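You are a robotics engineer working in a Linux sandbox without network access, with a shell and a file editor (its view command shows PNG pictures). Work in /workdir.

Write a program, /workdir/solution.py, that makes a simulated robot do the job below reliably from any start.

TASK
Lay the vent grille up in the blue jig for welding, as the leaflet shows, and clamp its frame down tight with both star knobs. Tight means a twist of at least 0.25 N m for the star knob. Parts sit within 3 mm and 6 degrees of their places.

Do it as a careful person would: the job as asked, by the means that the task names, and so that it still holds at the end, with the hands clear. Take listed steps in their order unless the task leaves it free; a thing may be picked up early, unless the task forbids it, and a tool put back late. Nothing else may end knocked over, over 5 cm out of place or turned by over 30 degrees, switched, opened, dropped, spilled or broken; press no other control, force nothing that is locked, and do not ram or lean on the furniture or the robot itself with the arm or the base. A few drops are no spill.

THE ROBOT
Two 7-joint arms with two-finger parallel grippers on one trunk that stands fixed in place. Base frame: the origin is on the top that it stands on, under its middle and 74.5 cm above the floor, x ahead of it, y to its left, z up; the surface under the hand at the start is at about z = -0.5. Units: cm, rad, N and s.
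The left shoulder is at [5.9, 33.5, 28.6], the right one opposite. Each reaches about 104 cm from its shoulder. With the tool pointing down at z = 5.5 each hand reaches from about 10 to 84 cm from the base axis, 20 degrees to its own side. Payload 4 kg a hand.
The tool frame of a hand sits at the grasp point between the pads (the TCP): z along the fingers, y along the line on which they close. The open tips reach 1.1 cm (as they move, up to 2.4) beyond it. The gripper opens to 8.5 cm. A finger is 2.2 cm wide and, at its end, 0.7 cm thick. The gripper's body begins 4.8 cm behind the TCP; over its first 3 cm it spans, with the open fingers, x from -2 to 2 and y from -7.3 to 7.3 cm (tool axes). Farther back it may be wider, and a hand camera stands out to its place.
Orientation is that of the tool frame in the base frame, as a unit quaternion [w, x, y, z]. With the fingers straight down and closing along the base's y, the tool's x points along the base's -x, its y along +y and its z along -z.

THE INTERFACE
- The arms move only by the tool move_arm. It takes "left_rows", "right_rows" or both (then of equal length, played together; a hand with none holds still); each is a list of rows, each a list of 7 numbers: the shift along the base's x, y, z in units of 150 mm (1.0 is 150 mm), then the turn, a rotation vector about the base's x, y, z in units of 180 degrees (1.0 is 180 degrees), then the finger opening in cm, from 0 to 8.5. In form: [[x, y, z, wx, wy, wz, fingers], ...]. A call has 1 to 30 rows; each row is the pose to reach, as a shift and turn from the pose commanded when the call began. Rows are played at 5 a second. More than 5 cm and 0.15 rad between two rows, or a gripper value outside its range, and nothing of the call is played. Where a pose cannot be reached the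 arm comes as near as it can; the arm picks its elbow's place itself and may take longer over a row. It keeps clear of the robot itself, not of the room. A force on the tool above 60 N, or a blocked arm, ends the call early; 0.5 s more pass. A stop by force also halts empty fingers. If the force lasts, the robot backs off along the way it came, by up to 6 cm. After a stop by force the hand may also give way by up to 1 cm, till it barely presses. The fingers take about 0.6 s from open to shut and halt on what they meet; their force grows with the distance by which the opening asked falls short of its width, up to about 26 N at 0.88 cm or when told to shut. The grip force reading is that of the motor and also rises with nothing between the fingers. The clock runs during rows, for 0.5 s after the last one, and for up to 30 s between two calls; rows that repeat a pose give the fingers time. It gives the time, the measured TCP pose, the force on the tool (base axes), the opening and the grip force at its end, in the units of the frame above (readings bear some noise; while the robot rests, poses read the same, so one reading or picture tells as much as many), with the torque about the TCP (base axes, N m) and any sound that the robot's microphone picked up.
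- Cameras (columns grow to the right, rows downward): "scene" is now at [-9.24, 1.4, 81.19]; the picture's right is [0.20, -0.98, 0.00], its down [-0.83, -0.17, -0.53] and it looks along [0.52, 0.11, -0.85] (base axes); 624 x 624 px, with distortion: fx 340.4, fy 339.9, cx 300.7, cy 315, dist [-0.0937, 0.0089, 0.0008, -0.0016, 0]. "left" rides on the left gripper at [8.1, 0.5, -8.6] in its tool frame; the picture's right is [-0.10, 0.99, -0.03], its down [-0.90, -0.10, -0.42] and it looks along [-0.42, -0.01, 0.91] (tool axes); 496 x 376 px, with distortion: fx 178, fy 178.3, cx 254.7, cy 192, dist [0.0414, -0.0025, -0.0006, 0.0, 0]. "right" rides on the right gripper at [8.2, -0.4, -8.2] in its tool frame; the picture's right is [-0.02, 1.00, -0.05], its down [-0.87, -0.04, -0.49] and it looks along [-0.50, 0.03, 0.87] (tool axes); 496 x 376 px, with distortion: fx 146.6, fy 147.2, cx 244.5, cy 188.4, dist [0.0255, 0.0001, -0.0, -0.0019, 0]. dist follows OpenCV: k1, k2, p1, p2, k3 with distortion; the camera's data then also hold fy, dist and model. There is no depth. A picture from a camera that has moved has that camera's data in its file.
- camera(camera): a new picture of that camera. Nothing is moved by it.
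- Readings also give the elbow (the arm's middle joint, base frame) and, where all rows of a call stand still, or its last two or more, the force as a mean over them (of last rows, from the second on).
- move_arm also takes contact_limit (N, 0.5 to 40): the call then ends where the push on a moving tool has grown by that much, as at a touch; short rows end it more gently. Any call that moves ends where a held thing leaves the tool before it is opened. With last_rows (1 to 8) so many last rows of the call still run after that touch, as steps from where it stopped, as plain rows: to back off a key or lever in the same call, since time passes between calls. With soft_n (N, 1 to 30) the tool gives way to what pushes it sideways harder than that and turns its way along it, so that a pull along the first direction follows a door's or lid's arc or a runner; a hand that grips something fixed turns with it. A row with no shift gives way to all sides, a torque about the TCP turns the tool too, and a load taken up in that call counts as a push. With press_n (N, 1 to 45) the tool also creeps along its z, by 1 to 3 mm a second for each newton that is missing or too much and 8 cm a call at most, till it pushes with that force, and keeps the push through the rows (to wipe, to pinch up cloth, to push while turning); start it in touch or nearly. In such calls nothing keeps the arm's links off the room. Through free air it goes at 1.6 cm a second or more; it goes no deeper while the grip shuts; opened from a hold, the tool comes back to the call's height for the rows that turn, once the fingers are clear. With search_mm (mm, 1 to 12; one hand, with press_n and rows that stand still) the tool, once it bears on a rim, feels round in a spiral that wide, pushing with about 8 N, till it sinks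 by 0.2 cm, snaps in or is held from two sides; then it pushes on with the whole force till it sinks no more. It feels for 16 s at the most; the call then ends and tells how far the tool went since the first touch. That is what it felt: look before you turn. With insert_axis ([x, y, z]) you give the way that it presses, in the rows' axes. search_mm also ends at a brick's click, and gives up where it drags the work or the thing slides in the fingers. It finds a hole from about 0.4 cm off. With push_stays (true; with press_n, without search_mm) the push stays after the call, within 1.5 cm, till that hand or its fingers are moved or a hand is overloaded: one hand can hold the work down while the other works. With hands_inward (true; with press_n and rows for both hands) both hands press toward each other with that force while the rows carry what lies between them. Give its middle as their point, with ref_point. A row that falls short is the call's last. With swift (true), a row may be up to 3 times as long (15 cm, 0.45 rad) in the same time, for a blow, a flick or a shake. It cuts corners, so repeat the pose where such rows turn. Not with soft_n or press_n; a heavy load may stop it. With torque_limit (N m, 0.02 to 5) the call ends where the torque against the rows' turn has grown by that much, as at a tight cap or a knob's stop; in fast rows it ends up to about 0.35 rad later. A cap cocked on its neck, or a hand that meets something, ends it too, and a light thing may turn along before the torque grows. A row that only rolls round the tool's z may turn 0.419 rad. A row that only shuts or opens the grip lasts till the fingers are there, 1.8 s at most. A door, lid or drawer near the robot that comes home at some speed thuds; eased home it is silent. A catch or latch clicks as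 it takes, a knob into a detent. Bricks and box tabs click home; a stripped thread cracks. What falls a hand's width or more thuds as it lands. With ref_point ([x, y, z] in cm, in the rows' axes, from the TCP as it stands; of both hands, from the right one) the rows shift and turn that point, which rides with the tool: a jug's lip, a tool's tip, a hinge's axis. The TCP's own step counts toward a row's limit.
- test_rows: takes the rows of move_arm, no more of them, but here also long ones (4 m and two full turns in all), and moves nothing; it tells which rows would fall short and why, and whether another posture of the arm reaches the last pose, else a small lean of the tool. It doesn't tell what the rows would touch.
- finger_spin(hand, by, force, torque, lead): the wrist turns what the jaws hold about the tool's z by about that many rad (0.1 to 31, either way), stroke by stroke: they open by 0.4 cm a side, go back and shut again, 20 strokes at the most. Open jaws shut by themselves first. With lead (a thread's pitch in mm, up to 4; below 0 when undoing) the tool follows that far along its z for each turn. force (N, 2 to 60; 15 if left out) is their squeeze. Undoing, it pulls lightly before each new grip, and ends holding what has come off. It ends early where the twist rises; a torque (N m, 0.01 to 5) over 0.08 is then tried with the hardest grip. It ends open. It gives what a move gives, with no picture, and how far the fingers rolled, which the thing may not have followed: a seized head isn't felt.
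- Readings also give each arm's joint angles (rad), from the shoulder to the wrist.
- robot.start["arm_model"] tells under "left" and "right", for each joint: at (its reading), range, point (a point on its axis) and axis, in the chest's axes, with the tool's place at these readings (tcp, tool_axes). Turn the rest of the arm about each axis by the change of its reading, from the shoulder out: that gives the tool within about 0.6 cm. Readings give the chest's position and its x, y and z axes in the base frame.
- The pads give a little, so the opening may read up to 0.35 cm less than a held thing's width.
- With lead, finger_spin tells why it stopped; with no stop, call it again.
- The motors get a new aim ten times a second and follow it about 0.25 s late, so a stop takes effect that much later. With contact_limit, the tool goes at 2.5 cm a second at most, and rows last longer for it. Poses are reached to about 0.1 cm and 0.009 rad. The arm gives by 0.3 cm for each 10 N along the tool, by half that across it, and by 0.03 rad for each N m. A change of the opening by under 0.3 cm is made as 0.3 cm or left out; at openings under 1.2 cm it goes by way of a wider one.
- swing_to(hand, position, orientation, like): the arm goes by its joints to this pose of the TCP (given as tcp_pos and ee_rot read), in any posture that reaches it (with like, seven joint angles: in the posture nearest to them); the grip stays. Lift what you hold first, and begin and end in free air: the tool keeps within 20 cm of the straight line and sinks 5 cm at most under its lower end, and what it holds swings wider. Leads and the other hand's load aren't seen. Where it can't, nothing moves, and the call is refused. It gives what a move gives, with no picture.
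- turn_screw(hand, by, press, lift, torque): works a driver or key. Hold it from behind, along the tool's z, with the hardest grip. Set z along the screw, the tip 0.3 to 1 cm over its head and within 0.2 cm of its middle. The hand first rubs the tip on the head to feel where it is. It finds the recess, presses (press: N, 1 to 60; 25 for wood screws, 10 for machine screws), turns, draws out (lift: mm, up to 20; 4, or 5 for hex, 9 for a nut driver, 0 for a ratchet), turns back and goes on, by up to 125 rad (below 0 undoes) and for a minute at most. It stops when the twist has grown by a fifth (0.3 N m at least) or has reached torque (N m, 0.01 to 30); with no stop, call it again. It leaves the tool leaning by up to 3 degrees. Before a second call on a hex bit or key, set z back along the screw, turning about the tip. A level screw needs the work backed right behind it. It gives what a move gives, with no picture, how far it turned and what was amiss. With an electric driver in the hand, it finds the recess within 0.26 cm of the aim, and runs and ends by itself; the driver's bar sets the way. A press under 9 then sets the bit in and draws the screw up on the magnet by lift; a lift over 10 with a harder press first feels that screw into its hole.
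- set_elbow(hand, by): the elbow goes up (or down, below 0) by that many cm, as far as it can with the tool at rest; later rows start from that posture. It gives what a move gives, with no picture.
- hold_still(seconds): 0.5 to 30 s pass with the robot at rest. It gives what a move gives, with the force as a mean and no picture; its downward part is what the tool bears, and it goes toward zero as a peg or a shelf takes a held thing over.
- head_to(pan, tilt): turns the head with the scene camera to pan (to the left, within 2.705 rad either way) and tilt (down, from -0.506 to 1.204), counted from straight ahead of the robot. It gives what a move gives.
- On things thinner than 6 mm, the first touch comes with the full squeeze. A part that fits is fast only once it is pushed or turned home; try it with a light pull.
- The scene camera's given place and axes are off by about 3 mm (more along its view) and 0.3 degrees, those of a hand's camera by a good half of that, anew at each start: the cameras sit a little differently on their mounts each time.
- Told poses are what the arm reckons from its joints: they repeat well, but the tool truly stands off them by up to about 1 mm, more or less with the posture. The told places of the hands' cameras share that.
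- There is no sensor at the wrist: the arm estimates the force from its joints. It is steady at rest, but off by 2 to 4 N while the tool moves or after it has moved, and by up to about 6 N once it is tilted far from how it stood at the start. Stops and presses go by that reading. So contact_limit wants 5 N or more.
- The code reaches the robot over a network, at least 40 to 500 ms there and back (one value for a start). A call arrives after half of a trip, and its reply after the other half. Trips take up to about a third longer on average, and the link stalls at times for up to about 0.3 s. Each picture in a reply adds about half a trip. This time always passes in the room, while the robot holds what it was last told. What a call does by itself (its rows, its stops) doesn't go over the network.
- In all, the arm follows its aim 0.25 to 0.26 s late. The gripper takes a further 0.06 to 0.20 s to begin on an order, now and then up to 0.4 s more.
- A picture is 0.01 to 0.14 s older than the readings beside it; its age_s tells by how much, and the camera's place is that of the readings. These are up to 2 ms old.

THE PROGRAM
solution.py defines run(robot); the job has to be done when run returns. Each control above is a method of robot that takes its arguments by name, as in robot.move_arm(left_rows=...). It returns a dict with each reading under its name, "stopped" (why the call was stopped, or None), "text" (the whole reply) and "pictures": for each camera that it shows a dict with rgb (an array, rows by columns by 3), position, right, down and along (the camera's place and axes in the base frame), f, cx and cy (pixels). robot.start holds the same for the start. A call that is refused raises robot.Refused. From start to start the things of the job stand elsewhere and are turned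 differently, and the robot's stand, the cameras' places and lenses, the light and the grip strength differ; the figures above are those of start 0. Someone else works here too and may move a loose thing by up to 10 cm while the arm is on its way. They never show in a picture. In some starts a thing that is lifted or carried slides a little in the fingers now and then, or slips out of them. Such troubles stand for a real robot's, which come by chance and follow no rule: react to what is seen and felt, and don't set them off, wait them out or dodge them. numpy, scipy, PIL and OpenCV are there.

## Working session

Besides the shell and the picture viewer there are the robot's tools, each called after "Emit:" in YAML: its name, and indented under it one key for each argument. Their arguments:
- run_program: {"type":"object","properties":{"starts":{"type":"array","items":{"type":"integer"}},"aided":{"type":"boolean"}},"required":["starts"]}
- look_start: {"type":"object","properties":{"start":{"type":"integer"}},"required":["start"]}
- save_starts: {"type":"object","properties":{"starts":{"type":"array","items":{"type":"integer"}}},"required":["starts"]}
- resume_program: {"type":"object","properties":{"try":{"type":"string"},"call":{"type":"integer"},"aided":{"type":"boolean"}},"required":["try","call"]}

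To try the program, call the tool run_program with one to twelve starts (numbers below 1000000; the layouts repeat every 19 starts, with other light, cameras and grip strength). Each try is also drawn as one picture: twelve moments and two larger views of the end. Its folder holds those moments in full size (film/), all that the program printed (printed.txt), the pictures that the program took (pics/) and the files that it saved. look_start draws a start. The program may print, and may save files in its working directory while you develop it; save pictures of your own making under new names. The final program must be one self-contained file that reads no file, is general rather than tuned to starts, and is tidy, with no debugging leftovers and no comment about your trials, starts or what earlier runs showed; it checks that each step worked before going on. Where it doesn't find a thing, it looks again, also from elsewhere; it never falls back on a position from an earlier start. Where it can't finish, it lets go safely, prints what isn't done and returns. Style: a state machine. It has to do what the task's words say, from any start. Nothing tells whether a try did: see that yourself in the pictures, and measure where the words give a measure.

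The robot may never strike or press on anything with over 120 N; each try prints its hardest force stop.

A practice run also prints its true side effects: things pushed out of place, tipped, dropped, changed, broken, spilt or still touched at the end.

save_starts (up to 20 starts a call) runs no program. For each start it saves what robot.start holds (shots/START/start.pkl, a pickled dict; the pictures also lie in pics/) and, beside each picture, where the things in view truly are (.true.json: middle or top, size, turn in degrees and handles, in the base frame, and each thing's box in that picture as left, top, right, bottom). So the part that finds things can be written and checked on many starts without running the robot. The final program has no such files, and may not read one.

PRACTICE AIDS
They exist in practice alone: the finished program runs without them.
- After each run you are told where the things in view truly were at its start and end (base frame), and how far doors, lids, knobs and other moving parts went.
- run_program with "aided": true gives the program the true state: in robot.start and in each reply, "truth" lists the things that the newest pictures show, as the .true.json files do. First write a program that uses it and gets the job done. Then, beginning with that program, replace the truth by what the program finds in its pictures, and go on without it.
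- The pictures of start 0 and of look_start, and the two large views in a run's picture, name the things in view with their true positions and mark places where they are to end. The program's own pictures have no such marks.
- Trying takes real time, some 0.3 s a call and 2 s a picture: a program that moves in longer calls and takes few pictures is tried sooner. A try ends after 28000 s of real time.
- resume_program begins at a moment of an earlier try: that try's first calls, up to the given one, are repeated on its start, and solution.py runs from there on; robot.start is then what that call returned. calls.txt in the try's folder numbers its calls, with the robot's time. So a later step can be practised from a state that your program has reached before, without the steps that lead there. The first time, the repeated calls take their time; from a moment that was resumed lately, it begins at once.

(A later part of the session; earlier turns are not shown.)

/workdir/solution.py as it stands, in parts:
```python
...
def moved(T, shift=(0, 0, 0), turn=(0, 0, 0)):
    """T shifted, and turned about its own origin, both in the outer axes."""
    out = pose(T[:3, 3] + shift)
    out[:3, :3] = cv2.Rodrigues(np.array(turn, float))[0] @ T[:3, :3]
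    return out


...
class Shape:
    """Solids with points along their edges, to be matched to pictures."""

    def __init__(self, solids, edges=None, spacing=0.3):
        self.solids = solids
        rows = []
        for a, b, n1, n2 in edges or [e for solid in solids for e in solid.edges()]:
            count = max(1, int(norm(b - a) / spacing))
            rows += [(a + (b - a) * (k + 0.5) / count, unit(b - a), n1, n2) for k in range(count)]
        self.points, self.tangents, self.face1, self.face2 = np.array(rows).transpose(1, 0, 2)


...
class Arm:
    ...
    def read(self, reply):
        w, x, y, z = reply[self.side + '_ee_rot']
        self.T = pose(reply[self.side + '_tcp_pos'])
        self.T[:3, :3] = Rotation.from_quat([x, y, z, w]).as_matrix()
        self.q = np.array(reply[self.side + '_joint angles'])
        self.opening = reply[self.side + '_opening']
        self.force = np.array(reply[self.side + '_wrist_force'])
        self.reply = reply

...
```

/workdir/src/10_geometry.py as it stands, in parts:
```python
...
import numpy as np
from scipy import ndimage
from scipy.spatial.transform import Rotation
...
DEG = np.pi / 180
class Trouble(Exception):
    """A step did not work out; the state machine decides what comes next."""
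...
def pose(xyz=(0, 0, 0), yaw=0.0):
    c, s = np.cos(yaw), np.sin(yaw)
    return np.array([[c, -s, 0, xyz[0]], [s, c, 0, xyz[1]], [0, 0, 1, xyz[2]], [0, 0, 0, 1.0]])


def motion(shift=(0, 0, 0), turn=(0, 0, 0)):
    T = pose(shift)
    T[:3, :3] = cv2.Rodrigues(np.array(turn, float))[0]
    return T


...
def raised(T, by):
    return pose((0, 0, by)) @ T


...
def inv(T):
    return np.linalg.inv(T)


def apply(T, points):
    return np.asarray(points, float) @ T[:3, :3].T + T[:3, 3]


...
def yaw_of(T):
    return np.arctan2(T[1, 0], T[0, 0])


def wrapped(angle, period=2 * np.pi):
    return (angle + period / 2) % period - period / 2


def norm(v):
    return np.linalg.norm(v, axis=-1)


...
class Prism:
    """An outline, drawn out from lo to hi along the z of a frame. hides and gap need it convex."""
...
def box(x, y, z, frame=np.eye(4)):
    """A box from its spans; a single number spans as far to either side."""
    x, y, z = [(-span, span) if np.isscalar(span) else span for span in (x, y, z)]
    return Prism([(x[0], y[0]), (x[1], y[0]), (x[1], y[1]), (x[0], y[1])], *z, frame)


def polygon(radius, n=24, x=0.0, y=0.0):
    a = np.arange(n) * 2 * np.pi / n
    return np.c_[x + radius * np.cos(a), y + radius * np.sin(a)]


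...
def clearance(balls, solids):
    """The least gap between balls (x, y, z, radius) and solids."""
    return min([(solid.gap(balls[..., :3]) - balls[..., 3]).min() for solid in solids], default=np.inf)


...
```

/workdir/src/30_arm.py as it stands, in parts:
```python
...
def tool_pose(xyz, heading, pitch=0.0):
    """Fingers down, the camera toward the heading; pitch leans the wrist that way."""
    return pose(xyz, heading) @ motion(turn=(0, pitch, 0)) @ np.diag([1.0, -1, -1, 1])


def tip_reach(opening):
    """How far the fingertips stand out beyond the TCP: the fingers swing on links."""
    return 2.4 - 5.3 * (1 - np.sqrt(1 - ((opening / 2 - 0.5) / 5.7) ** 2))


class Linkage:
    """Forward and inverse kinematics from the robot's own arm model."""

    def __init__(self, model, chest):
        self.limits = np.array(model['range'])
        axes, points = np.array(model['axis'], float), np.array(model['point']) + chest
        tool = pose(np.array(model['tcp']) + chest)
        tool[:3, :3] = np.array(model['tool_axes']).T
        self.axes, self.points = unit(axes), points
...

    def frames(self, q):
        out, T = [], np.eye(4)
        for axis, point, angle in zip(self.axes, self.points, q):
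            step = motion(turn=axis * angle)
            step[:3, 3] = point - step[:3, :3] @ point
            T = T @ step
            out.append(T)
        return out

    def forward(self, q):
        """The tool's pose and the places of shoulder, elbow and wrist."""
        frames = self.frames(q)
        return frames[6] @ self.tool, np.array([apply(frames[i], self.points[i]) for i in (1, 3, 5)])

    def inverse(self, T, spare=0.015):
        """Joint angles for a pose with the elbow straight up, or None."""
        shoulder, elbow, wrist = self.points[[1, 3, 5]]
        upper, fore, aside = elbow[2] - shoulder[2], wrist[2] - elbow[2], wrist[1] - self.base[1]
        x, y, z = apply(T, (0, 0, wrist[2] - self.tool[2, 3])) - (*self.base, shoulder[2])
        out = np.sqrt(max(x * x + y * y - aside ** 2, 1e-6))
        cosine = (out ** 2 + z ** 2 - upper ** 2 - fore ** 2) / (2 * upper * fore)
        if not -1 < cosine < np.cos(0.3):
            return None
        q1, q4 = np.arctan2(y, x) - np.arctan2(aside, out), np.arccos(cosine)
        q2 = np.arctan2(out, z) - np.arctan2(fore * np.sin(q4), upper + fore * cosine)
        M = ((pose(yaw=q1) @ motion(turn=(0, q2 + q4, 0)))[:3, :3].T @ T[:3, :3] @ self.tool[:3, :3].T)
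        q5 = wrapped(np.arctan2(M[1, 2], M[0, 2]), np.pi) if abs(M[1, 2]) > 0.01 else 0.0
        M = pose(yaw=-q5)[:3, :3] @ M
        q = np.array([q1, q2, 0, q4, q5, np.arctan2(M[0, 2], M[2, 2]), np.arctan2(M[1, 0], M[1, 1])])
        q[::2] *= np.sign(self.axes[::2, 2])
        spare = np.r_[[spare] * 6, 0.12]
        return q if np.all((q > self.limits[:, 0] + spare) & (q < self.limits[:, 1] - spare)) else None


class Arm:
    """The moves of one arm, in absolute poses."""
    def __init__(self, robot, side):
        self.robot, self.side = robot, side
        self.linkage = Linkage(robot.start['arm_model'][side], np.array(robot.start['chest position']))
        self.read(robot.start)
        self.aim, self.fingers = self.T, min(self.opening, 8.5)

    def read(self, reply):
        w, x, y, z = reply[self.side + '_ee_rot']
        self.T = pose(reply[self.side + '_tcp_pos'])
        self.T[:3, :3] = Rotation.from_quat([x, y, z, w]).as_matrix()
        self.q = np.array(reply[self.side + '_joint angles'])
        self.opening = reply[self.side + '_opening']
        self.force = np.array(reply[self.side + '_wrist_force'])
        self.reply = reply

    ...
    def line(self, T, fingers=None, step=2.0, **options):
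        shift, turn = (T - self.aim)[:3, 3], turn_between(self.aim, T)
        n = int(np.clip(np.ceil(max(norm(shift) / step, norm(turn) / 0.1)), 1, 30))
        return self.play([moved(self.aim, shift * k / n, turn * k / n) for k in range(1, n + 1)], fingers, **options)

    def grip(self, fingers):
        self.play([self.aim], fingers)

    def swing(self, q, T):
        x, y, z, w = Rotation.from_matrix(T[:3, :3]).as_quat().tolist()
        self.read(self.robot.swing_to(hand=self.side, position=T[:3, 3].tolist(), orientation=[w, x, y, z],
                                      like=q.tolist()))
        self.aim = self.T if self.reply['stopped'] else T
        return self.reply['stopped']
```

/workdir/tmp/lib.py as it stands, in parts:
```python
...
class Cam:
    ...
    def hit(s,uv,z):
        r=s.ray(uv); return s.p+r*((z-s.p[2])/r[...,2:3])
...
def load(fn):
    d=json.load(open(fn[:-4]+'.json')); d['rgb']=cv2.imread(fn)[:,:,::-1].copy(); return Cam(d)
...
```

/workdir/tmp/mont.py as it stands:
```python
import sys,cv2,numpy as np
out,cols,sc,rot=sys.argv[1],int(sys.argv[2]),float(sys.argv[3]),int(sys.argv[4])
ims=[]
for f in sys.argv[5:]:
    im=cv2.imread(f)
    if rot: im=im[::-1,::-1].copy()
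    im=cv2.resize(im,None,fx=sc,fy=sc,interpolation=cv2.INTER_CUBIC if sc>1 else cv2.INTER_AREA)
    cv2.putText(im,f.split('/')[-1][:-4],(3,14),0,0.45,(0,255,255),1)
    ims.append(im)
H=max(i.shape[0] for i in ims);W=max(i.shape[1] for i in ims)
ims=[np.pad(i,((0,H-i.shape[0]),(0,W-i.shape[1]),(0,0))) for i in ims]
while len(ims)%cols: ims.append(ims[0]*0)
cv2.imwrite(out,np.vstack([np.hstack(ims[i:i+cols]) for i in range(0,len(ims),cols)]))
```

```bash
cd /workdir; python3 - <<'EOF'
s=open('src/30_arm.py').read()
a=s.index('    def frames(self, q):'); b=s.index('    def inverse(')
s=s[:a]+'''    def frames(self, q):
        out, T = [], np.eye(4)
        for axis, point, angle in zip(self.axes, self.points, np.transpose(q)):
            K, angle = np.cross(np.eye(3), axis), angle[..., None, None]
            step = np.eye(4) + 0 * angle
            step[..., :3, :3] += np.sin(angle) * K + (1 - np.cos(angle)) * (K @ K)
            step[..., :3, 3] = point - step[..., :3, :3] @ point
            T = T @ step
            out.append(T)
        return out

    def forward(self, q):
        """The tool's pose and the places of shoulder, elbow and wrist, for one or many postures."""
        frames = self.frames(q)
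        joints = [frames[i][..., :3, :] @ np.r_[self.points[i], 1] for i in (1, 3, 5)]
        return frames[6] @ self.tool, np.stack(joints, -2)

'''+s[b:]
a=s.index('class Linkage:')
s=s[:a]+'''def finger_balls(opening):
    """The fingers as balls (x, y, z, radius) in the tool frame."""
    y, z = opening / 2, tip_reach(opening)
    pad = [(y + 0.3, z - 0.3), (y + 0.42, z - 0.3)]
    pad += [(y + out, z - up) for out in (0.3, 0.95) for up in (0.95, 1.6, 2.3, 3.0, 3.7)]
    balls = [(x, *p, 0.3) for x in (-0.82, -0.27, 0.27, 0.82) for p in pad] + [(0, y + 1.8, z - 5.4, 1.4)]
    return np.vstack([balls, np.array(balls) * (1, -1, 1, 1)])


def hand_balls(opening):
    """Knuckles, body and camera as balls in the tool frame."""
    y = 4.1 + 0.15 * opening
    knuckles = [(x, side * y, -7.0, 2.1) for x in (-0.8, 0.8) for side in (1, -1)]
    return np.array(knuckles + [(0, 0, -8.0, 3.2), (0, 0, -12.0, 4.2), (-3.0, 0, -10.3, 3.2), (8.3, 0, -10.0, 2.8),
                                (5.0, 2.0, -15.5, 3.5), (5.0, -2.0, -15.5, 3.5), (0, 0, -17.0, 4.3),
                                (0, 0, -21.0, 4.3), (0, 0, -26.0, 4.8)])


def carried(T, balls):
    """Balls that ride with one or many frames."""
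    centres = balls[:, :3] @ np.swapaxes(T[..., :3, :3], -1, -2) + T[..., None, :3, 3]
    return np.concatenate([centres, balls[:, 3:] + 0 * centres[..., :1]], -1)


'''+s[a:]
s=s.replace('''        self.aim, self.fingers = self.T, min(self.opening, 8.5)
''','''        self.aim, self.fingers = self.T, min(self.opening, 8.5)
        self.load = np.zeros((0, 4))

    def links(self, q):
        """Upper arm and forearm as balls."""
        share = np.linspace(0, 2, 17)
        centres = np.maximum(0, 1 - np.abs(share[:, None] - (0, 1, 2))) @ self.linkage.forward(q)[1]
        radii = np.interp(share, (0, 0.3, 0.7, 1, 1.4, 1.7, 2), (7, 5.2, 5.2, 7, 4.8, 4.6, 5.3))
        return np.concatenate([centres, radii[:, None] + 0 * centres[..., :1]], -1)
''')
open('src/30_arm.py','w').write(s)
EOF
cat > src/40_room.py <<'EOF'


# ---------------------------------------------------------------- the room

BENCH = (-42.0, 36.0), (-60.0, 60.0)
HEADROOM = 7.0


class Room:
    """What the arms keep clear of, and ways between it. Its frame lies on the bench under the jig's middle."""

    def __init__(self, arms, frame, leaflet):
        self.arms, self.frame, self.level = arms, frame, frame[2, 3]
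        self.random = np.random.default_rng(0)
        (_, back), (right, left) = BENCH
        foot, leaflet_right, leaflet_left = leaflet
        self.leaflet = Prism([(foot, 0), (back, 0), (back, 31), (foot + 7, 31)], leaflet_right, leaflet_left, frame @ SIDEWAYS)
        self.trunk = [Prism([(-4.5, 10), (3, 10), (-6, 50), (-6, 72), (-14, 72), (-14, 50)], -3.2, 3.2, SIDEWAYS),
                      box((-15, 8.7), 3.2, (-2, 11.3)), Prism(polygon(6.0, 12), -2, 7), box((-17, -2), 9, (70, 90))]
        for arm in arms:
            self.trunk += [Prism(polygon(5.2, 12, *arm.linkage.base), -2, 20), box(5, 5, (-2, 1.5), pose((*arm.linkage.base, 0))),
                           Prism(polygon(6.5, 12, *arm.linkage.base), 20, 34)]
        self.fixed = self.trunk + [self.leaflet, box((back, 300), 300, 300, frame), box(300, (left, 300), 300, frame),
                                   box((-25, back), (-300, right - 2), 22, frame)]

    def spare(self, arm, q, opening, extra=np.zeros((0, 4)), others=True):
        """The least gap of an arm, its hand and extra balls on the tool to the room, over one or many postures."""
        T = arm.linkage.forward(q)[0]
        links, hand = arm.links(q)[..., 3:, :], carried(T, np.vstack([hand_balls(opening), extra]))
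        balls = np.concatenate([links, hand], -2).reshape(-1, 4)
        gap = clearance(balls, self.fixed)
        for other in self.arms:
            if others and other is not arm:
                theirs = np.vstack([other.links(other.q), carried(other.T, np.vstack([hand_balls(8.5), (0, 0, -2, 6)]))])
                gaps = norm(balls[:, None, :3] - theirs[:, :3]) - balls[:, 3:] - theirs[:, 3]
                gap = min(gap, gaps.min() - 1.0)
        return gap

    def route(self, arm, goal):
        """Postures that lead the arm and its load to the goal, high over the loose things, or None."""
        tips = finger_balls(arm.opening)
        extra = np.vstack([tips[[0, 36, 48, 49, 85, 97]], arm.load])

        def gaps(q):
            T = arm.linkage.forward(q)[0]
            balls = carried(T, np.vstack([hand_balls(arm.opening), extra]))
            return np.array([self.spare(arm, q, arm.opening, extra), (balls[..., 2] - balls[..., 3]).min() - self.level])

        def free(i, j):
            share = np.linspace(0, 1, 3 + int(np.abs(nodes[j] - nodes[i]) @ (30, 30, 20, 25, 15, 15, 8)))[:, None]
            postures = nodes[i] + share * (nodes[j] - nodes[i])
            middle = postures[np.minimum(norm(postures - nodes[0]), norm(postures - nodes[1])) > 0.3]
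            return np.all(gaps(postures) >= least) and (not len(middle) or np.all(gaps(middle) >= wanted))

        wanted = np.array([1.2, HEADROOM - 0.8])
        least = np.minimum(wanted, np.minimum(gaps(arm.q), gaps(goal)) - 0.15)
        nodes, known = [arm.q, goal], {}
        for count in (2, 12, 40, 100):
            nodes += [q for q in self.vias(arm, goal, count - len(nodes)) if np.all(gaps(q) > wanted + 0.5)]
            cost = norm((np.array(nodes)[:, None] - nodes) * (2, 2, 2, 2, 2, 1, 0.6)) + 0.3
            while True:
                for edge in (edge for edge, ok in known.items() if not ok):
                    cost[edge] = cost[edge[::-1]] = 0
                before = dijkstra(cost, indices=1, return_predecessors=True)[1]
                if before[0] < 0:
                    break
                path = [0]
                while path[-1] != 1:
                    path.append(before[path[-1]])
                if all(known.get(edge) or known.setdefault(edge, free(*edge)) for edge in zip(path, path[1:])):
                    return [nodes[i] for i in path[1:]]
        return None

    def vias(self, arm, goal, count):
        """Random upright postures around the way to the goal."""
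        ends = arm.linkage.forward(np.array([arm.q, goal]))[1][:, 2] - (0, 0, 31)
        for _ in range(count * 2):
            place = ends[0] + (ends[1] - ends[0]) * np.clip(self.random.uniform(-0.2, 1.2), 0, 1)
            place += self.random.uniform((-1, -1, 0), (1, 1, 1)) * self.random.uniform(4, 12 + count / 2)
            q = arm.linkage.inverse(tool_pose(place, self.random.uniform(-np.pi, np.pi)))
            if q is not None:
                if self.random.random() < 0.6:
                    q[6] = np.interp(self.random.uniform(-0.4, 1.4), (0, 1), (arm.q[6], goal[6]))
                yield q

    def go(self, arm, T):
        """Swings the arm to a pose in free air."""
        goal = arm.linkage.inverse(T)
        route = None if goal is None else self.route(arm, goal)
        if route is None:
            raise Trouble('no free way for the %s arm' % arm.side)
        for end in route:
            start = arm.q
            pieces = int(np.ceil(np.max(np.abs(end - start) / (0.8, 0.6, 1, 0.7, 1.2, 0.9, 3.2)) + 1e-6))
            for k in range(1, pieces + 1):
                q = start + (end - start) * k / pieces
                stopped = arm.swing(q, T if end is goal and k == pieces else arm.linkage.forward(q)[0])
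                if stopped:
                    raise Trouble('the %s arm was stopped on its way: %s' % (arm.side, stopped))

    def park(self, arm):
        """Folds the arm up high over its own base, out of the other's way and of the head's view."""
        outward = np.sign(arm.linkage.base[1])
        for angle in outward * DEG * np.array([60, 40, 20, 0, -15]):
            T = tool_pose(apply(pose((*arm.linkage.base, 56), angle), (26, 0, 0)), angle - outward * np.pi / 2)
            if norm((T - arm.T)[:3, 3]) < 2:
                return
            if self.spare(arm, arm.linkage.inverse(T), 8.5, others=False) > 3:
                break
        self.go(arm, T)
EOF
sed -i 's/^from scipy import ndimage/from scipy import ndimage\nfrom scipy.sparse.csgraph import dijkstra/' src/10_geometry.py
cat > tmp/exp1.py <<'EOF'


def run(robot):
    np.set_printoptions(precision=2, suppress=True, linewidth=200)
    L, R = arms = Arm(robot, 'left'), Arm(robot, 'right')
    S = 0.9725
    J = pose((35.044, 9.406, 0.87), -0.2002)
    room = Room(arms, raised(J, -S), (25, -18, 26))
    kinds = kit(S)
    names = ['long frame tube', 'short frame tube', 'long notched bar', 'short notched bar', 'gilt ring', 'clamp bar', 'star knob']
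    print(robot.start['text'][:300])
    for a in arms: room.park(a)
    robot.head_to(pan=0.6, tilt=-0.2); robot.camera(camera='scene')
    robot.head_to(pan=2.6, tilt=0.3); robot.camera(camera='scene')
    robot.head_to(pan=-1.7, tilt=0.4); robot.camera(camera='scene')
    robot.head_to(pan=0.1, tilt=1.05)
    def truth(cam, name):
        return [t for t in robot.camera(camera=cam)['truth'] if t['name'] == name]
    def near(cam, name, p):
        ts = truth(cam, name)
        if not ts: return None
        return min(ts, key=lambda t: norm(np.array(t['centre']) - p))
    def rel(t, T):
        if t is None: return None
        return apply(inv(T), t['centre']), round(wrapped(t['yaw'] * DEG - yaw_of(T), np.pi) / DEG, 1), t['tilt']
    for K, name in zip(kinds, names):
        for n, seat in enumerate(K.seats):
            ts = [t for t in truth('scene', name) if np.any(np.abs(apply(inv(J), t['centre'])[:2]) > PLATE * S)]
            if K.sort == 'knob' and not ts: ts = [dict(centre=KNOB2, yaw=0)]
            target = J @ seat
            best = None
            for t in ts:
                P = pose((*t['centre'][:2], -0.1 + K.half[2] + (1.2 * S if K.sort == 'bar' else 0)), t['yaw'] * DEG)
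                w = 2 * K.half[1] if K.sort != 'knob' else 3.5
                op = min(8.5, w + 1.4)
                tipz = dict(tube=-0.6, bar=-0.5, ring=0.0, clamp=-0.3, knob=-0.1)[K.sort]
                offs = {'short tube': (-2.7, 2.7), 'long tube': (0, -5.5, 5.5), 'long bar': (0, -1, 1), 'short bar': (-1.2, 0, 1.2)}.get(K.name, (0,))
                for a, k, off, pitch, roll in itertools.product(arms, range(0, K.turns, 3 if K.turns == 24 else 1), offs, (0, 15, -15, 25, -30), (0, 12, -12)):
                    cost = abs(pitch) / 10 + abs(roll) / 4 + offs.index(off) * .5 + norm(P[:2, 3] - a.linkage.base) / 100
                    if best and cost > best[0]: continue
                    G = pose((0, 0, 0), 2 * np.pi * k / K.turns) @ tool_pose((-off, 0, tipz + 1.1 * abs(np.sin(pitch * DEG))), 0, pitch * DEG) @ pose((0, 0, -tip_reach(w)))
                    Pr = P @ motion((0, 0, abs(roll) * .03), (roll * DEG, 0, 0))
                    pick = Pr @ G; hov = Pr @ pose((0, 0, 8)) @ G
                    ok = lambda T: (lambda q: q is not None and room.spare(a, q, op, others=False) > 0.5)(a.linkage.inverse(T))
                    if not (ok(pick) and ok(hov)): continue
                    for m in range(0, K.turns, 6 if K.turns == 24 else 1):
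                        Q = target @ pose(yaw=2 * np.pi * m / K.turns)
                        if ok(Q @ G) and ok(raised(Q @ G, 7)):
                            best = cost, a, P, G, pick, hov, Q, op, w, (k, off, pitch, roll); break
            if best is None:
                print('no plan', name); continue
            cost, a, P, G, pick, hov, Q, op, w, info = best
            print('==', name, n, a.side, info, a.reply['clock'])
            room.park(R if a is L else L)
            room.go(a, hov); a.grip(op)
            t = near(a.side, name, P[:3, 3]); print(' before', rel(t, P))
            if t and norm(np.array(t['centre']) - P[:3, 3]) > 1 and K.sort != 'knob':
                print('MOVED'); D = pose((*t['centre'][:2], P[2, 3]), t['yaw'] * DEG if not K.round else yaw_of(P)) @ inv(P); pick = D @ pick; hov = D @ hov; P = D @ P
                room.go(a, hov)
            print(' down', a.line(pick, contact_limit=10), (a.T - pick)[:3, 3])
            a.grip(0); print(' grip', a.opening, a.reply[a.side + '_finger_force'], a.force, rel(near(a.side, name, P[:3, 3]), a.T @ inv(G)))
            print(' lift', a.line(hov), a.opening, a.force)
            a.load = np.c_[apply(inv(G), [(x, 0, 0) for x in np.linspace(-1, 1, 9) * (K.half[0] - K.half[1])]), [max(K.half[1:])] * 9]
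            room.go(a, raised(Q @ G, 7))
            up = dict(tube=1.3, bar=2.4, ring=2.4, clamp=2.2, knob=1.2)[K.sort]
            if K.name == 'short tube': up = 2.4
            a.line(raised(Q @ G, up))
            print(' hover', a.opening, (a.T - a.aim)[:3, 3], rel(near(a.side, name, a.T[:3, 3]), a.T @ inv(G)), a.reply['text'][:0])
            end = dict(ring=1.2).get(K.sort, -0.15)
            st = a.line(raised(Q @ G, end), step=0.15, contact_limit=8)
            print(' insert', st, apply(inv(Q), (a.T @ inv(G))[:3, 3]), a.force, rel(near(a.side, name, a.T[:3, 3]), Q))
            if K.sort == 'knob':
                r = robot.finger_spin(hand=a.side, by=25, force=15, torque=0.35, lead=1.25); a.read(r); a.aim = a.T; print(r['text'])
                print(rel(near(a.side, name, a.T[:3, 3]), Q))
                r = robot.finger_spin(hand=a.side, by=25, force=15, torque=0.35, lead=1.25); a.read(r); a.aim = a.T; print(r['text'])
                print(rel(near(a.side, name, a.T[:3, 3]), Q))
            a.grip(w + 0.8)
            a.line(raised(Q @ G, 7))
            print(' end', rel(near(a.side, name, Q[:3, 3]), Q))
EOF
cat > mk.sh <<'EOF'
#!/bin/bash
cd /workdir; cat "$@" > solution.py; python3 -m py_compile solution.py
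EOF
chmod +x mk.sh
cd tmp; python3 -c "
from lib import *
c=load('../runs/003_start1/pics/043_right.png'); print(c.hit([191,262],2.3))
c=load('../runs/003_start1/pics/022_right.png'); print(c.hit([[40,156],[72,239]],2.3))"
```

```text
[ 36.87881476 -20.85346704   2.3       ]
[[ 38.43400109 -19.89820363   2.3       ]
 [ 52.91891341 -23.71918773   2.3       ]]
```

```bash
cd /workdir; sed -i "s/centre=KNOB2/centre=(37.5,-20.5,1.1)/; s/> 1 and K.sort != 'knob':/> 0.2 and norm(np.array(t['centre']) - P[:3, 3]) < 11:/" tmp/exp1.py; ./mk.sh src/10* src/20* src/30* src/40* tmp/exp1.py; grep -l knob runs/003_start1/pics/*.json | head; cat > tmp/fake.py <<'EOF'
# kinematic stand-in for the robot, to catch errors offline
import pickle,sys,json,time
exec(open('/workdir/solution.py').read())
class Fake:
    class Refused(Exception): pass
    def __init__(s,n):
        s.start=pickle.load(open(f'/workdir/shots/{n}/start.pkl','rb')); s.r=dict(s.start); s.n=n
        s.truth=json.load(open(f'/workdir/shots/{n}/pics/000_scene.true.json'))['things']; s.calls=0
        s.arms={k:Arm(s,k) for k in('left','right')}
    def put(s,side,T,q=None):
        x,y,z,w=Rotation.from_matrix(T[:3,:3]).as_quat(); s.r=dict(s.r); s.calls+=1
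        q=s.arms[side].linkage.inverse(T,0) if q is None else q
        s.r.update({side+'_tcp_pos':T[:3,3],side+'_ee_rot':[w,x,y,z]})
        if q is not None: s.r[side+'_joint angles']=q
        s.arms[side].read(s.r); return s.r
    def swing_to(s,hand,position,orientation,like):
        T=pose(position); T[:3,:3]=Rotation.from_quat(np.roll(orientation,-1)).as_matrix(); return s.put(hand,T,like)
    def move_arm(s,left_rows=None,right_rows=None,**k):
        side='left' if left_rows else 'right'; r=np.array((left_rows or right_rows)[-1]); s.r[side+'_opening']=r[6]
        return s.put(side,moved(s.arms[side].T,r[:3]*15,r[3:6]*np.pi))
    def camera(s,camera): return dict(truth=s.truth,pictures=s.start['pictures'])
    def head_to(s,**k): return s.r
    def finger_spin(s,**k): return {**s.r,'text':''}
if __name__=='__main__':
    f=Fake(int(sys.argv[1])); t=time.time(); run(f); print(f.calls,time.time()-t)
EOF
python3 tmp/fake.py 1 | grep -v '^ '
```

```text
clock: 0.0
left_tcp_pos: [40.96, 20.9, 29.19]
left_ee_rot: [0.0, 0.0, 1.0, 0.0]
left_wrist_force: [0.0, 0.0, 0.0]
left_torque: [0.0, 0.0, 0.0]
left_opening: 8.52
left_finger_force: 0.0
left_joint angles: [-0.218, 0.23, -0.677, 1.703, 0.152, 1.26, 2.648]
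left_elbow: [14.91, 35.68, 69.6]
right_tcp_posTraceback (most recent call last):
  File "/workdir/tmp/fake.py", line 25, in <module>
    f=Fake(int(sys.argv[1])); t=time.time(); run(f); print(f.calls,time.time()-t)
                                             ~~~^^^
  File "<string>", line 490, in run
  File "<string>", line 476, in park
  File "<string>", line 396, in spare
  File "<string>", line 295, in forward
  File "<string>", line 284, in frames
TypeError: iteration over a 0-d array
```

```bash
cd /workdir; python3 - <<'EOF'
s=open('src/40_room.py').read()
a=s.index("        outward = np.sign(arm.linkage.base[1])")
s=s[:a]+'''        for angle in (75, 50, 25, 0):
            q = np.array([-np.sign(arm.linkage.base[1]) * angle * DEG, -0.3, 0, 1.55, 0, np.pi - 1.25, 0])
            if self.spare(arm, q, 8.5, others=False) > 3:
                break
        if np.abs(q - arm.q)[:6].max() > 0.15:
            self.go(arm, arm.linkage.forward(q)[0])
'''
open('src/40_room.py','w').write(s)
EOF
./mk.sh src/10* src/20* src/30* src/40* tmp/exp1.py;python3 tmp/fake.py 1 | grep -v '^ ' | tail -22
```

```text
clock: 0.0
left_tcp_pos: [40.96, 20.9, 29.19]
left_ee_rot: [0.0, 0.0, 1.0, 0.0]
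left_wrist_force: [0.0, 0.0, 0.0]
left_torque: [0.0, 0.0, 0.0]
left_opening: 8.52
left_finger_force: 0.0
left_joint angles: [-0.218, 0.23, -0.677, 1.703, 0.152, 1.26, 2.648]
left_elbow: [14.91, 35.68, 69.6]
right_tcp_pos
== long frame tube 0 left (0, 0, 0, 0) 0.0
== long frame tube 1 left (0, 0, 0, 0) 0.0
== short frame tube 0 left (1, -2.7, 0, 0) 0.0
== short frame tube 1 left (1, -2.7, 0, 0) 0.0
== long notched bar 0 left (1, 0, 0, 0) 0.0Traceback (most recent call last):
  File "/workdir/tmp/fake.py", line 25, in <module>
    f=Fake(int(sys.argv[1])); t=time.time(); run(f); print(f.calls,time.time()-t)
                                             ~~~^^^
  File "<string>", line 531, in run
  File "<string>", line 459, in go
Trouble: no free way for the left arm
```

```bash
cd /workdir; cat > tmp/t.py <<'EOF'
import sys; sys.argv=['',1]
src=open('/workdir/tmp/fake.py').read().split("if __name__")[0]
exec(src)
f=Fake(1)
try: run(f)
except Trouble:
    tb=sys.exc_info()[2]
    while tb.tb_next: tb=tb.tb_next
    l=tb.tb_frame.f_locals; room,arm,goal=l['self'],l['arm'],l['goal']
    print(arm.q,goal,arm.T[:3,3],l['T'][:3,3])
    for s in np.linspace(0,1,11):
        q=arm.q+(goal-arm.q)*s; T=arm.linkage.forward(q)[0]; b=carried(T,arm.load)
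        print(T[:3,3],room.spare(arm,q,1),room.spare(arm,q,1,arm.load),room.spare(arm,q,1,arm.load,False),(b[:,2]-b[:,3]).min())
EOF
python3 tmp/t.py | tail -13
```

```text
== long notched bar 0 left (1, 0, 0, 0) 0.0
[0.98 0.54 0.   1.85 0.   0.75 2.36] [ 1.36  0.89  0.    1.08  0.    1.17 -1.05] [29.78 -2.97 10.62] [ 18.5  -27.4   11.93]
[29.78 -2.97 10.62] 2.874363915607975 2.874363915607975 2.874363915607975 7.863855241410249
[29.53 -5.72 10.77] 2.583118008781038 2.583118008781038 2.583118008781038 8.01617452402521
[29.08 -8.45 10.92] 2.275907818069366 2.275907818069366 2.275907818069366 8.165778353257144
[ 28.42 -11.13  11.07] 1.9531042386501154 1.9531042386501154 1.9531042386501154 8.311912678703434
[ 27.56 -13.75  11.21] 1.6150969916146236 1.6150969916146236 1.6150969916146236 8.45381177966117
[ 26.49 -16.3   11.35] 1.2622941534576055 1.2622941534576055 1.2622941534576055 8.590697934127956
[ 25.24 -18.75  11.48] 0.8951216634061536 0.8951216634061536 0.8951216634061536 8.72178012548303
[ 23.8  -21.11  11.6 ] -0.3291303712561744 -0.3291303712561744 0.5140228091826868 8.846252350335112
[ 22.19 -23.34  11.72] -1.9017927890806137 -1.9017927890806137 0.11945769182335919 8.963292175612628
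[ 20.41 -25.44  11.83] -3.61292720843817 -3.61292720843817 0.4352995362796319 9.072053452206418
[ 18.48 -27.4   11.93] -5.431245715464624 -5.431245715464624 0.7908468337129895 9.17101900934557
```

```bash
cd /workdir; sed -i 's/arm.links(q)\[\.\.\., 3:, :\]/arm.links(q)[..., 5:, :]/' src/40_room.py; sed -i 's|a.linkage.base) / 100|a.linkage.base) / 14|' tmp/exp1.py; ./mk.sh src/10* src/20* src/30* src/40* tmp/exp1.py;python3 tmp/fake.py 1 | grep -v '^ ' | tail -19
```

```text
== short notched bar 1 right (1, -1.2, 0, 0) 0.0
== short notched bar 2 right (1, -1.2, 0, 0) 0.0
== gilt ring 0 right (21, 0, 0, 0) 0.0
== gilt ring 1 right (21, 0, 0, 0) 0.0
== gilt ring 2 right (21, 0, 0, 0) 0.0
== gilt ring 3 right (21, 0, 0, 0) 0.0
== clamp bar 0 left (0, 0, 0, 0) 0.0
== clamp bar 1 left (0, 0, 0, 0) 0.0
== star knob 0 right (5, 0, 0, 0) 0.0

(array([ 24.97, -45.83,  -3.9 ]), np.float64(-47.5), 0)

(array([ 24.97, -45.83,  -3.9 ]), np.float64(-47.5), 0)
== star knob 1 right (5, 0, 0, 0) 0.0

(array([ 24.97, -13.64,  -3.9 ]), np.float64(-47.5), 0)

(array([ 24.97, -13.64,  -3.9 ]), np.float64(-47.5), 0)
205 1.3272130489349365
```

Emit:
run_program:
  starts: [1]
  aided: true

```text
start 1: the program crashed; ended at 229 s after 133 calls; force stops 0; side effects: none; picture: runs/007_start1/film.png
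truly, at the start (base frame, cm): long frame tube middle [39.3, 35.4, 0.9], turned -7.0 degrees; short frame tube middle [30.4, 48.9, 0.9], turned -148.0 degrees; long notched bar middle [19.6, -24.1, 2.0], turned 162.0 degrees; clamp bar middle [52.7, 15.6, 0.4], turned -16.0 degrees; long frame tube middle [40.3, 63.5, 0.9], turned 156.0 degrees; short frame tube middle [56.5, 48.8, 0.9], turned 166.0 degrees; long notched bar middle [18.5, -27.4, 2.0], turned 162.0 degrees; clamp bar middle [61.5, 32.4, 0.4], turned 28.0 degrees; short notched bar middle [22.9, -14.1, 2.0], turned 162.0 degrees; short notched bar middle [21.8, -17.4, 2.0], turned 162.0 degrees; short notched bar middle [20.7, -20.7, 2.0], turned 162.0 degrees; gilt ring middle [69.8, 35.7, 0.9], turned 179.0 degrees; gilt ring middle [55.4, 22.0, 0.9], turned 116.0 degrees; gilt ring middle [52.2, -3.2, 0.9], turned 35.0 degrees; gilt ring middle [48.0, -14.3, 0.9], turned 8.0 degrees; star knob middle [53.6, -24.7, 1.1], turned -59.0 degrees
truly, at the end (base frame, cm): long frame tube middle [44.9, 7.5, 1.8], turned 79.0 degrees; short frame tube middle [37.7, 22.3, 1.8], turned 169.0 degrees; long notched bar middle [31.9, 10.0, 1.8], turned 79.0 degrees; clamp bar middle [52.7, 15.6, 0.4], turned -16.0 degrees; long frame tube middle [25.2, 11.4, 1.8], turned 79.0 degrees; short frame tube middle [32.5, -3.5, 1.8], turned -11.0 degrees; long notched bar middle [38.0, 8.8, 1.8], turned 79.0 degrees; clamp bar middle [61.5, 32.4, 0.4], turned 28.0 degrees; short notched bar middle [24.0, -12.5, 2.2], turned 180.0 degrees; short notched bar middle [21.8, -17.4, 2.0], turned 162.0 degrees; short notched bar middle [20.7, -20.8, 2.0], turned 162.0 degrees; gilt ring middle [69.8, 35.7, 0.9],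 turned 179.0 degrees; gilt ring middle [55.4, 22.0, 0.9], turned 116.0 degrees; gilt ring middle [52.2, -3.2, 0.9], turned 35.0 degrees; gilt ring middle [48.0, -14.3, 0.9], turned 8.0 degrees; star knob middle [53.6, -24.7, 1.1], turned -59.0 degrees
1 -0.03] [-1.7  0.   3.8] (array([-0.04,  0.01, -0.04]), np.float64(0.5), 0)
 end (array([-0.04,  0.01, -0.04]), np.float64(0.5), 0)
== short frame tube 1 left (1, -2.7, 0, 0) 116.9
 before (array([-0.  , -0.  ,  0.03]), np.float64(0.0), 0)
 down None [-0.05  0.   -0.02]
 grip 1.92 30.7 [-0.7 -0.2  2.1] (array([-0.05,  0.  ,  0.03]), np.float64(0.0), 0)
 lift None 1.92 [ 0.9 -1.1 -2.2]
 hover 1.92 [ 0.01 -0.01 -0.05] (array([-0.03, -0.  ,  0.02]), np.float64(0.2), 0) 
 insert None [ 0.02 -0.02 -0.  ] [-1.7 -1.1  3.5] (array([ 0.07,  0.02, -0.04]), np.float64(0.5), 0)
 end (array([ 0.07,  0.02, -0.04]), np.float64(0.5), 0)
== long notched bar 0 right (1, 0, 25, 0) 18.1
 before (array([ 0.  ,  0.  , -0.04]), np.float64(0.0), 0)
 down None [-0.1  -0.02 -0.03]
 grip 0.48 28.7 [-0.6  0.   0.6] (array([ 0.08,  0.  , -0.05]), np.float64(0.0), 0)
 lift None 0.48 [-2.7  0.3 -1. ]
 hover 0.48 [ 0.05 -0.05 -0.08] (array([0.03, 0.15, 0.04]), np.float64(0.6), 0) 
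 insert None [0.03 0.01 0.  ] [-2.5  0.7  3. ] (array([-0.01,  0.09, -0.04]), np.float64(0.5), 0)
 end (array([-0.01,  0.09, -0.04]), np.float64(0.5), 0)
== long notched bar 1 right (1, 0, 25, 0) 182.9
 before (array([ 0.  ,  0.  , -0.04]), np.float64(0.0), 0)
 down None [-0.   -0.03  0.03]
 grip 0.48 29.0 [0.8 0.8 1.8] (array([-0.02, -0.04, -0.04]), np.float64(0.1), 0)
 lift None 0.48 [-0.5  1.1 -1.4]
 hover 0.48 [-0.03 -0.04  0.02] (array([-0.09,  0.05,  0.04]), np.float64(0.2), 0) 
 insert None [ 0.05  0.   -0.01] [-2.6 -0.1  3.4] (array([-0.04,  0.09, -0.04]), np.float64(0.5), 0)
 end (array([-0.04,  0.09, -0.04]), np.float64(0.5), 0)
== short notched bar 0 right (1, -1.2, 0, 0) 213.6
 before (array([ 0.  ,  0.  , -0.04]), np.float64(0.0), 0)
 down None [-0.06 -0.01  0.04]
 grip 0.48 28.8 [-2.8  1.4  0.7] (array([ 0.03, -0.01, -0.06]), np.float64(-0.2), 0)
 lift None 0.48 [-0.7 -0.1 -2.1]
Traceback (most recent call last):
  File "solution.py", line 540, in run
    room.go(a, raised(Q @ G, 7))
    ~~~~~~~^^^^^^^^^^^^^^^^^^^^^
  File "solution.py", line 467, in go
    raise Trouble('the %s arm was stopped on its way: %s' % (arm.side, stopped))
<run_path>.Trouble: the right arm was stopped on its way: stopped (right hand): the held thing left the tool; the commanded pose is now the measured one
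```

```bash
cd /workdir; sed 's/np.float64//g; s/array//g' runs/007_start1/printed.txt | sed -n 11,40p; tail -12 runs/007_start1/calls.txt | cut -c1-250; python3 tmp/mont.py tmp/o.png 4 0.75 0 $(ls runs/007_start1/pics/*scene.png | sed -n 2,5p) $(ls runs/007_start1/pics/*scene.png | tail -4)
```

```text
== long frame tube 0 left (0, 0, 0, 0) 9.3
 before (([0.  , 0.  , 0.03]), (0.0), 0)
 down None [-0.03  0.    0.02]
 grip 1.92 30.7 [ 0.2 -0.4 -0.4] (([ 0.01, -0.  , -0.02]), (0.2), 0)
 lift None 1.92 [-1.8 -1.4 -2.3]
 hover 1.92 [ 0.01  0.01 -0.04] (([-0.01,  0.02, -0.1 ]), (-0.3), 0) 
 insert stopped in row 10 (left hand): the force on the tool changed by as much as was asked; the commanded pose now lies on the row's line, as far along as the tool got [0.02 0.08 0.13] [-2.3 -0.7 -2.4] (([ 0.09,  0.03, -0.04]), (-0.5), 0)
 end (([ 0.09,  0.03, -0.04]), (0.5), 0)
== long frame tube 1 left (1, -5.5, 15, 0) 56.4
 before (([-0.  ,  0.  ,  0.03]), (0.0), 0)
 down None [0.02 0.01 0.  ]
 grip 1.97 30.7 [-0.5 -0.6  0.3] (([ 0.06, -0.1 ,  0.01]), (-0.1), 0)
 lift None 1.97 [-2.  -0.9 -2.2]
 hover 1.97 [-0.02  0.03 -0.06] (([ 0.08, -0.03,  0.03]), (-0.5), 0) 
 insert None [-0.01  0.03  0.02] [-1.8 -1.3  3.2] (([-0.  , -0.02, -0.04]), (0.5), 0)
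 end (([-0.  , -0.02, -0.04]), (0.5), 0)
== short frame tube 0 left (1, -2.7, 0, 0) 88.6
 before (([0.  , 0.  , 0.03]), (0.0), 0)
 down None [-0.03 -0.   -0.04]
 grip 1.92 31.2 [-0.7 -0.7  1.7] (([-0.03,  0.01,  0.06]), (-0.0), 0)
 lift None 1.92 [-0.7 -0.6 -2.4]
 hover 1.92 [-0.06 -0.   -0.08] (([-0.  ,  0.02,  0.04]), (0.4), 0) 
 insert None [ 0.01  0.01 -0.03] [-1.7  0.   3.8] (([-0.04,  0.01, -0.04]), (0.5), 0)
 end (([-0.04,  0.01, -0.04]), (0.5), 0)
== short frame tube 1 left (1, -2.7, 0, 0) 116.9
 before (([-0.  , -0.  ,  0.03]), (0.0), 0)
 down None [-0.05  0.   -0.02]
 grip 1.92 30.7 [-0.7 -0.2  2.1] (([-0.05,  0.  ,  0.03]), (0.0), 0)
 lift None 1.92 [ 0.9 -1.1 -2.2]
 hover 1.92 [ 0.01 -0.01 -0.05] (([-0.03, -0.  ,  0.02]), (0.2), 0) 
122 213.6 s move_arm
123 213.7 s camera
124 213.9 s camera
125 217.2 s swing_to
126 218.6 s swing_to
127 220.0 s move_arm
128 220.1 s camera
129 224.0 s move_arm
130 225.0 s move_arm
131 225.1 s camera
132 226.6 s move_arm
133 229.0 s swing_to
```

View /workdir/runs/007_start1/film.png

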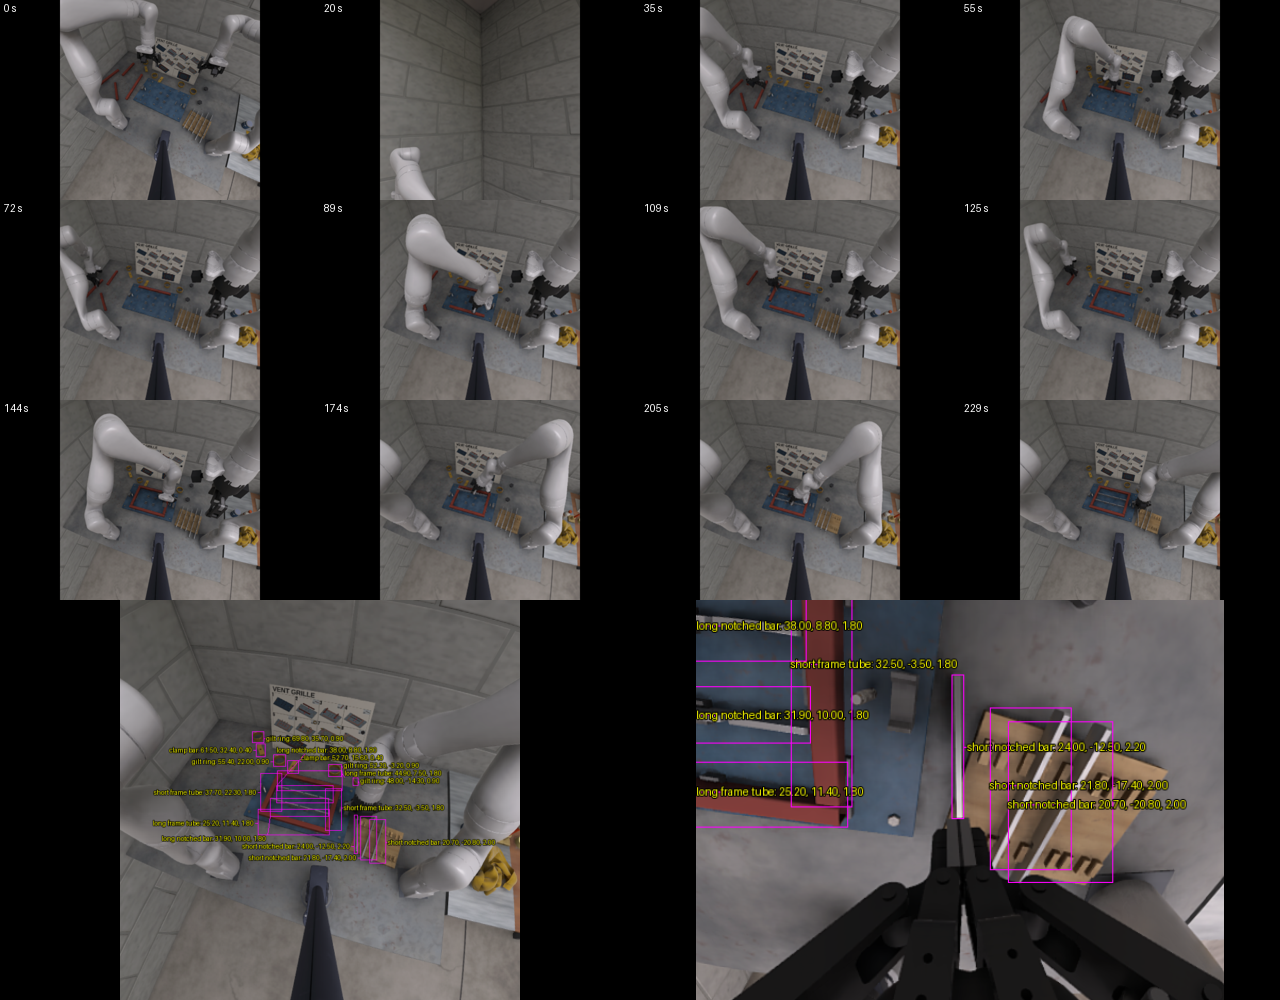

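View /workdir/tmp/o.png

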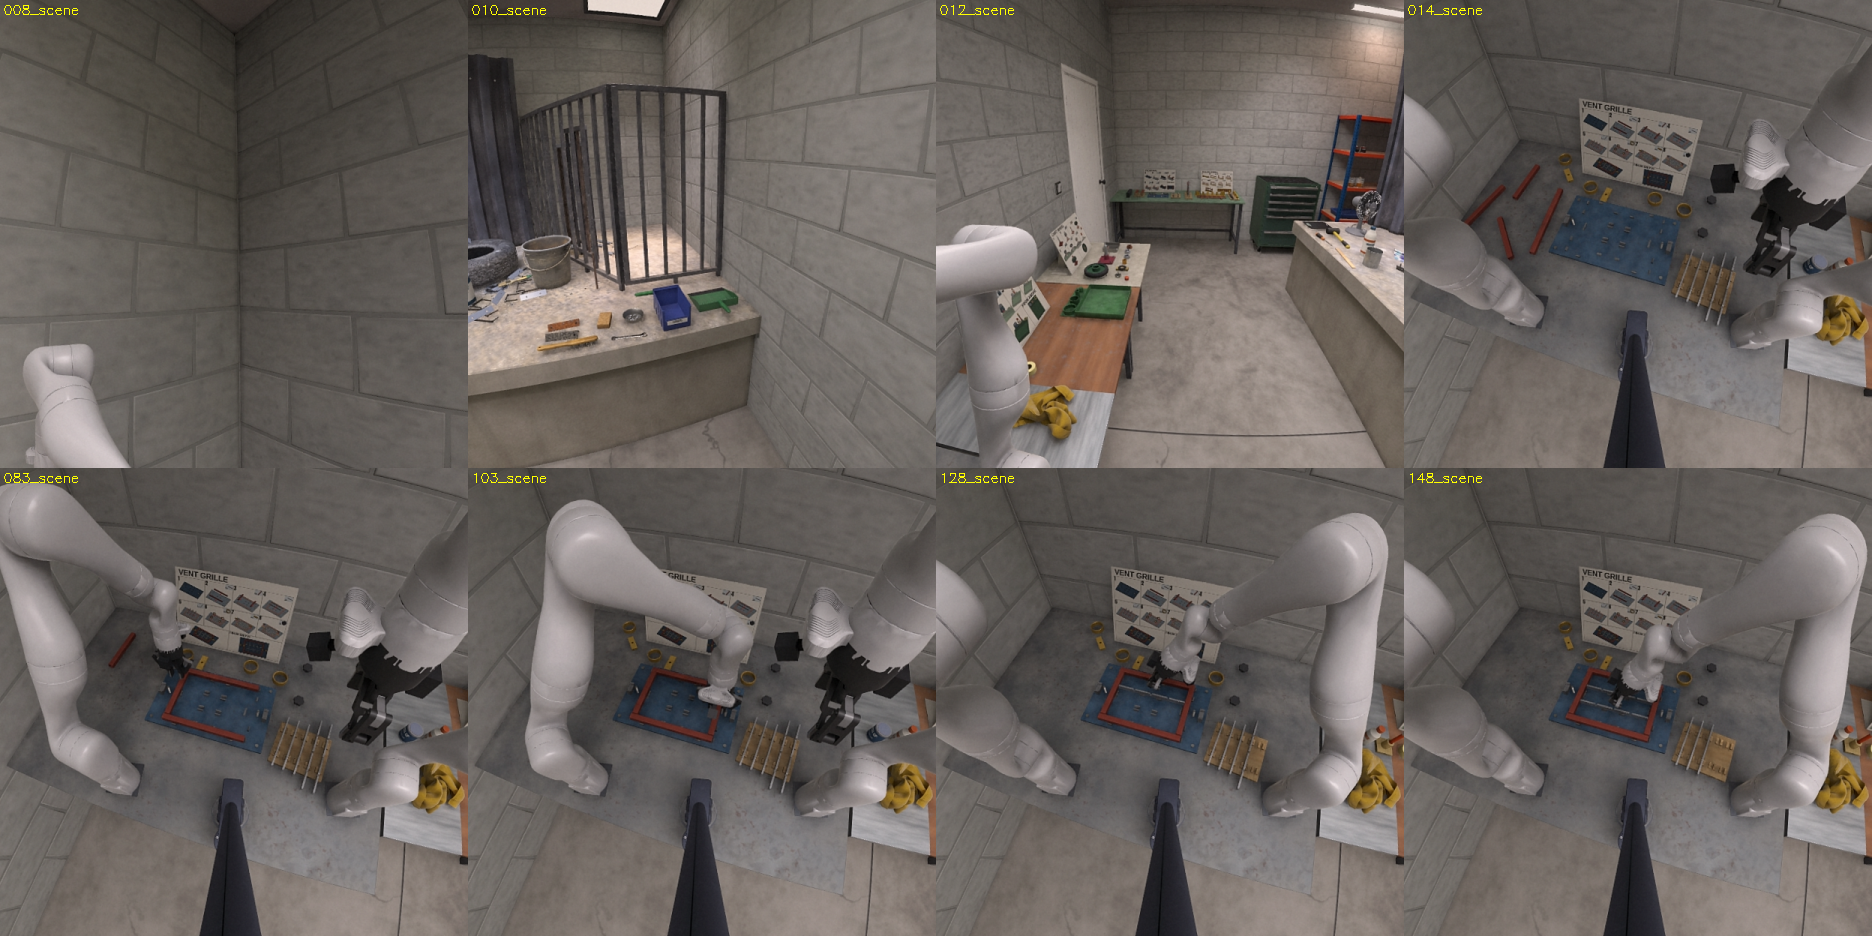

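```bash
cd /workdir; python3 - <<'EOF'
s=open('tmp/exp1.py').read()
a=s.index("    print(robot.start['text'][:300])"); b=s.index("    def truth(")
s=s[:a]+'''    print(robot.start.keys(), robot.start['text'][:200], robot.start['text'][-300:])
    r = robot.hold_still(seconds=1); print(r['text'][-200:], r.keys())
    print([t for t in robot.camera(camera='right')['truth'] if 'short no' in t['name']])
    def park(a):
        if a is L: room.park(a)
        else: room.go(a, a.linkage.forward(np.array([1.3, -.3, 0, 1.55, 0, np.pi - 1.25, 0]))[0])
'''+s[b:]
s=s.replace("for K, name in zip(kinds, names):\n        for n, seat in enumerate(K.seats):","def one(K, name, n, seat):\n        for _ in (0,):")
s=s.replace("PLATE * S)]","PLATE * S) and t['tilt'] < 3 and abs(t['centre'][1]+12.5)>1.5]").replace('room.park(R if','park(R if')
s+='''
    for K, name in list(zip(kinds, names))[3:]:
        for n, seat in enumerate(K.seats[::-1]):
            try: one(K, name, n, seat)
            except Trouble as e: print('TROUBLE', e)
            for a in arms: a.load = np.zeros((0, 4))
    for a in arms: park(a)
'''
s=s.replace("    L, R = arms =","    if 'arm_model' not in robot.start:\n        import pickle; print('no model'); robot.start['arm_model'] = pickle.load(open('/workdir/shots/1/start.pkl','rb'))['arm_model']\n    L, R = arms =")
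open('tmp/exp2.py','w').write(s)
EOF
./mk.sh src/10* src/20* src/30* src/40* tmp/exp2.py; cat > tmp/t.py <<'EOF'
exec(open('/workdir/tmp/fake.py').read().split("if __name__")[0])
f=Fake(1); L,R=arms=Arm(f,'left'),Arm(f,'right')
room=Room(arms,pose((35.044, 9.406, -.1), -0.2002),(25,-18,26))
q=np.array([1.3, -0.3, 0, 1.55, 0, np.pi - 1.25, 0]); T=R.linkage.forward(q)[0]
for s in room.fixed: print(round(clearance(R.links(q)[5:],[s]),1),round(clearance(carried(T,hand_balls(8.5)),[s]),1))
print(R.linkage.base)
EOF
python3 tmp/t.py
```

```text
15.5 10.2
37.2 41.2
41.5 45.5
6.6 7.7
50.3 34.9
63.2 51.0
39.4 32.5
28.5 32.5
47.0 51.0
14.5 18.5
50.6 47.5
49.4 47.4
84.7 78.9
26.6 30.6
[  6.01 -33.  ]
```

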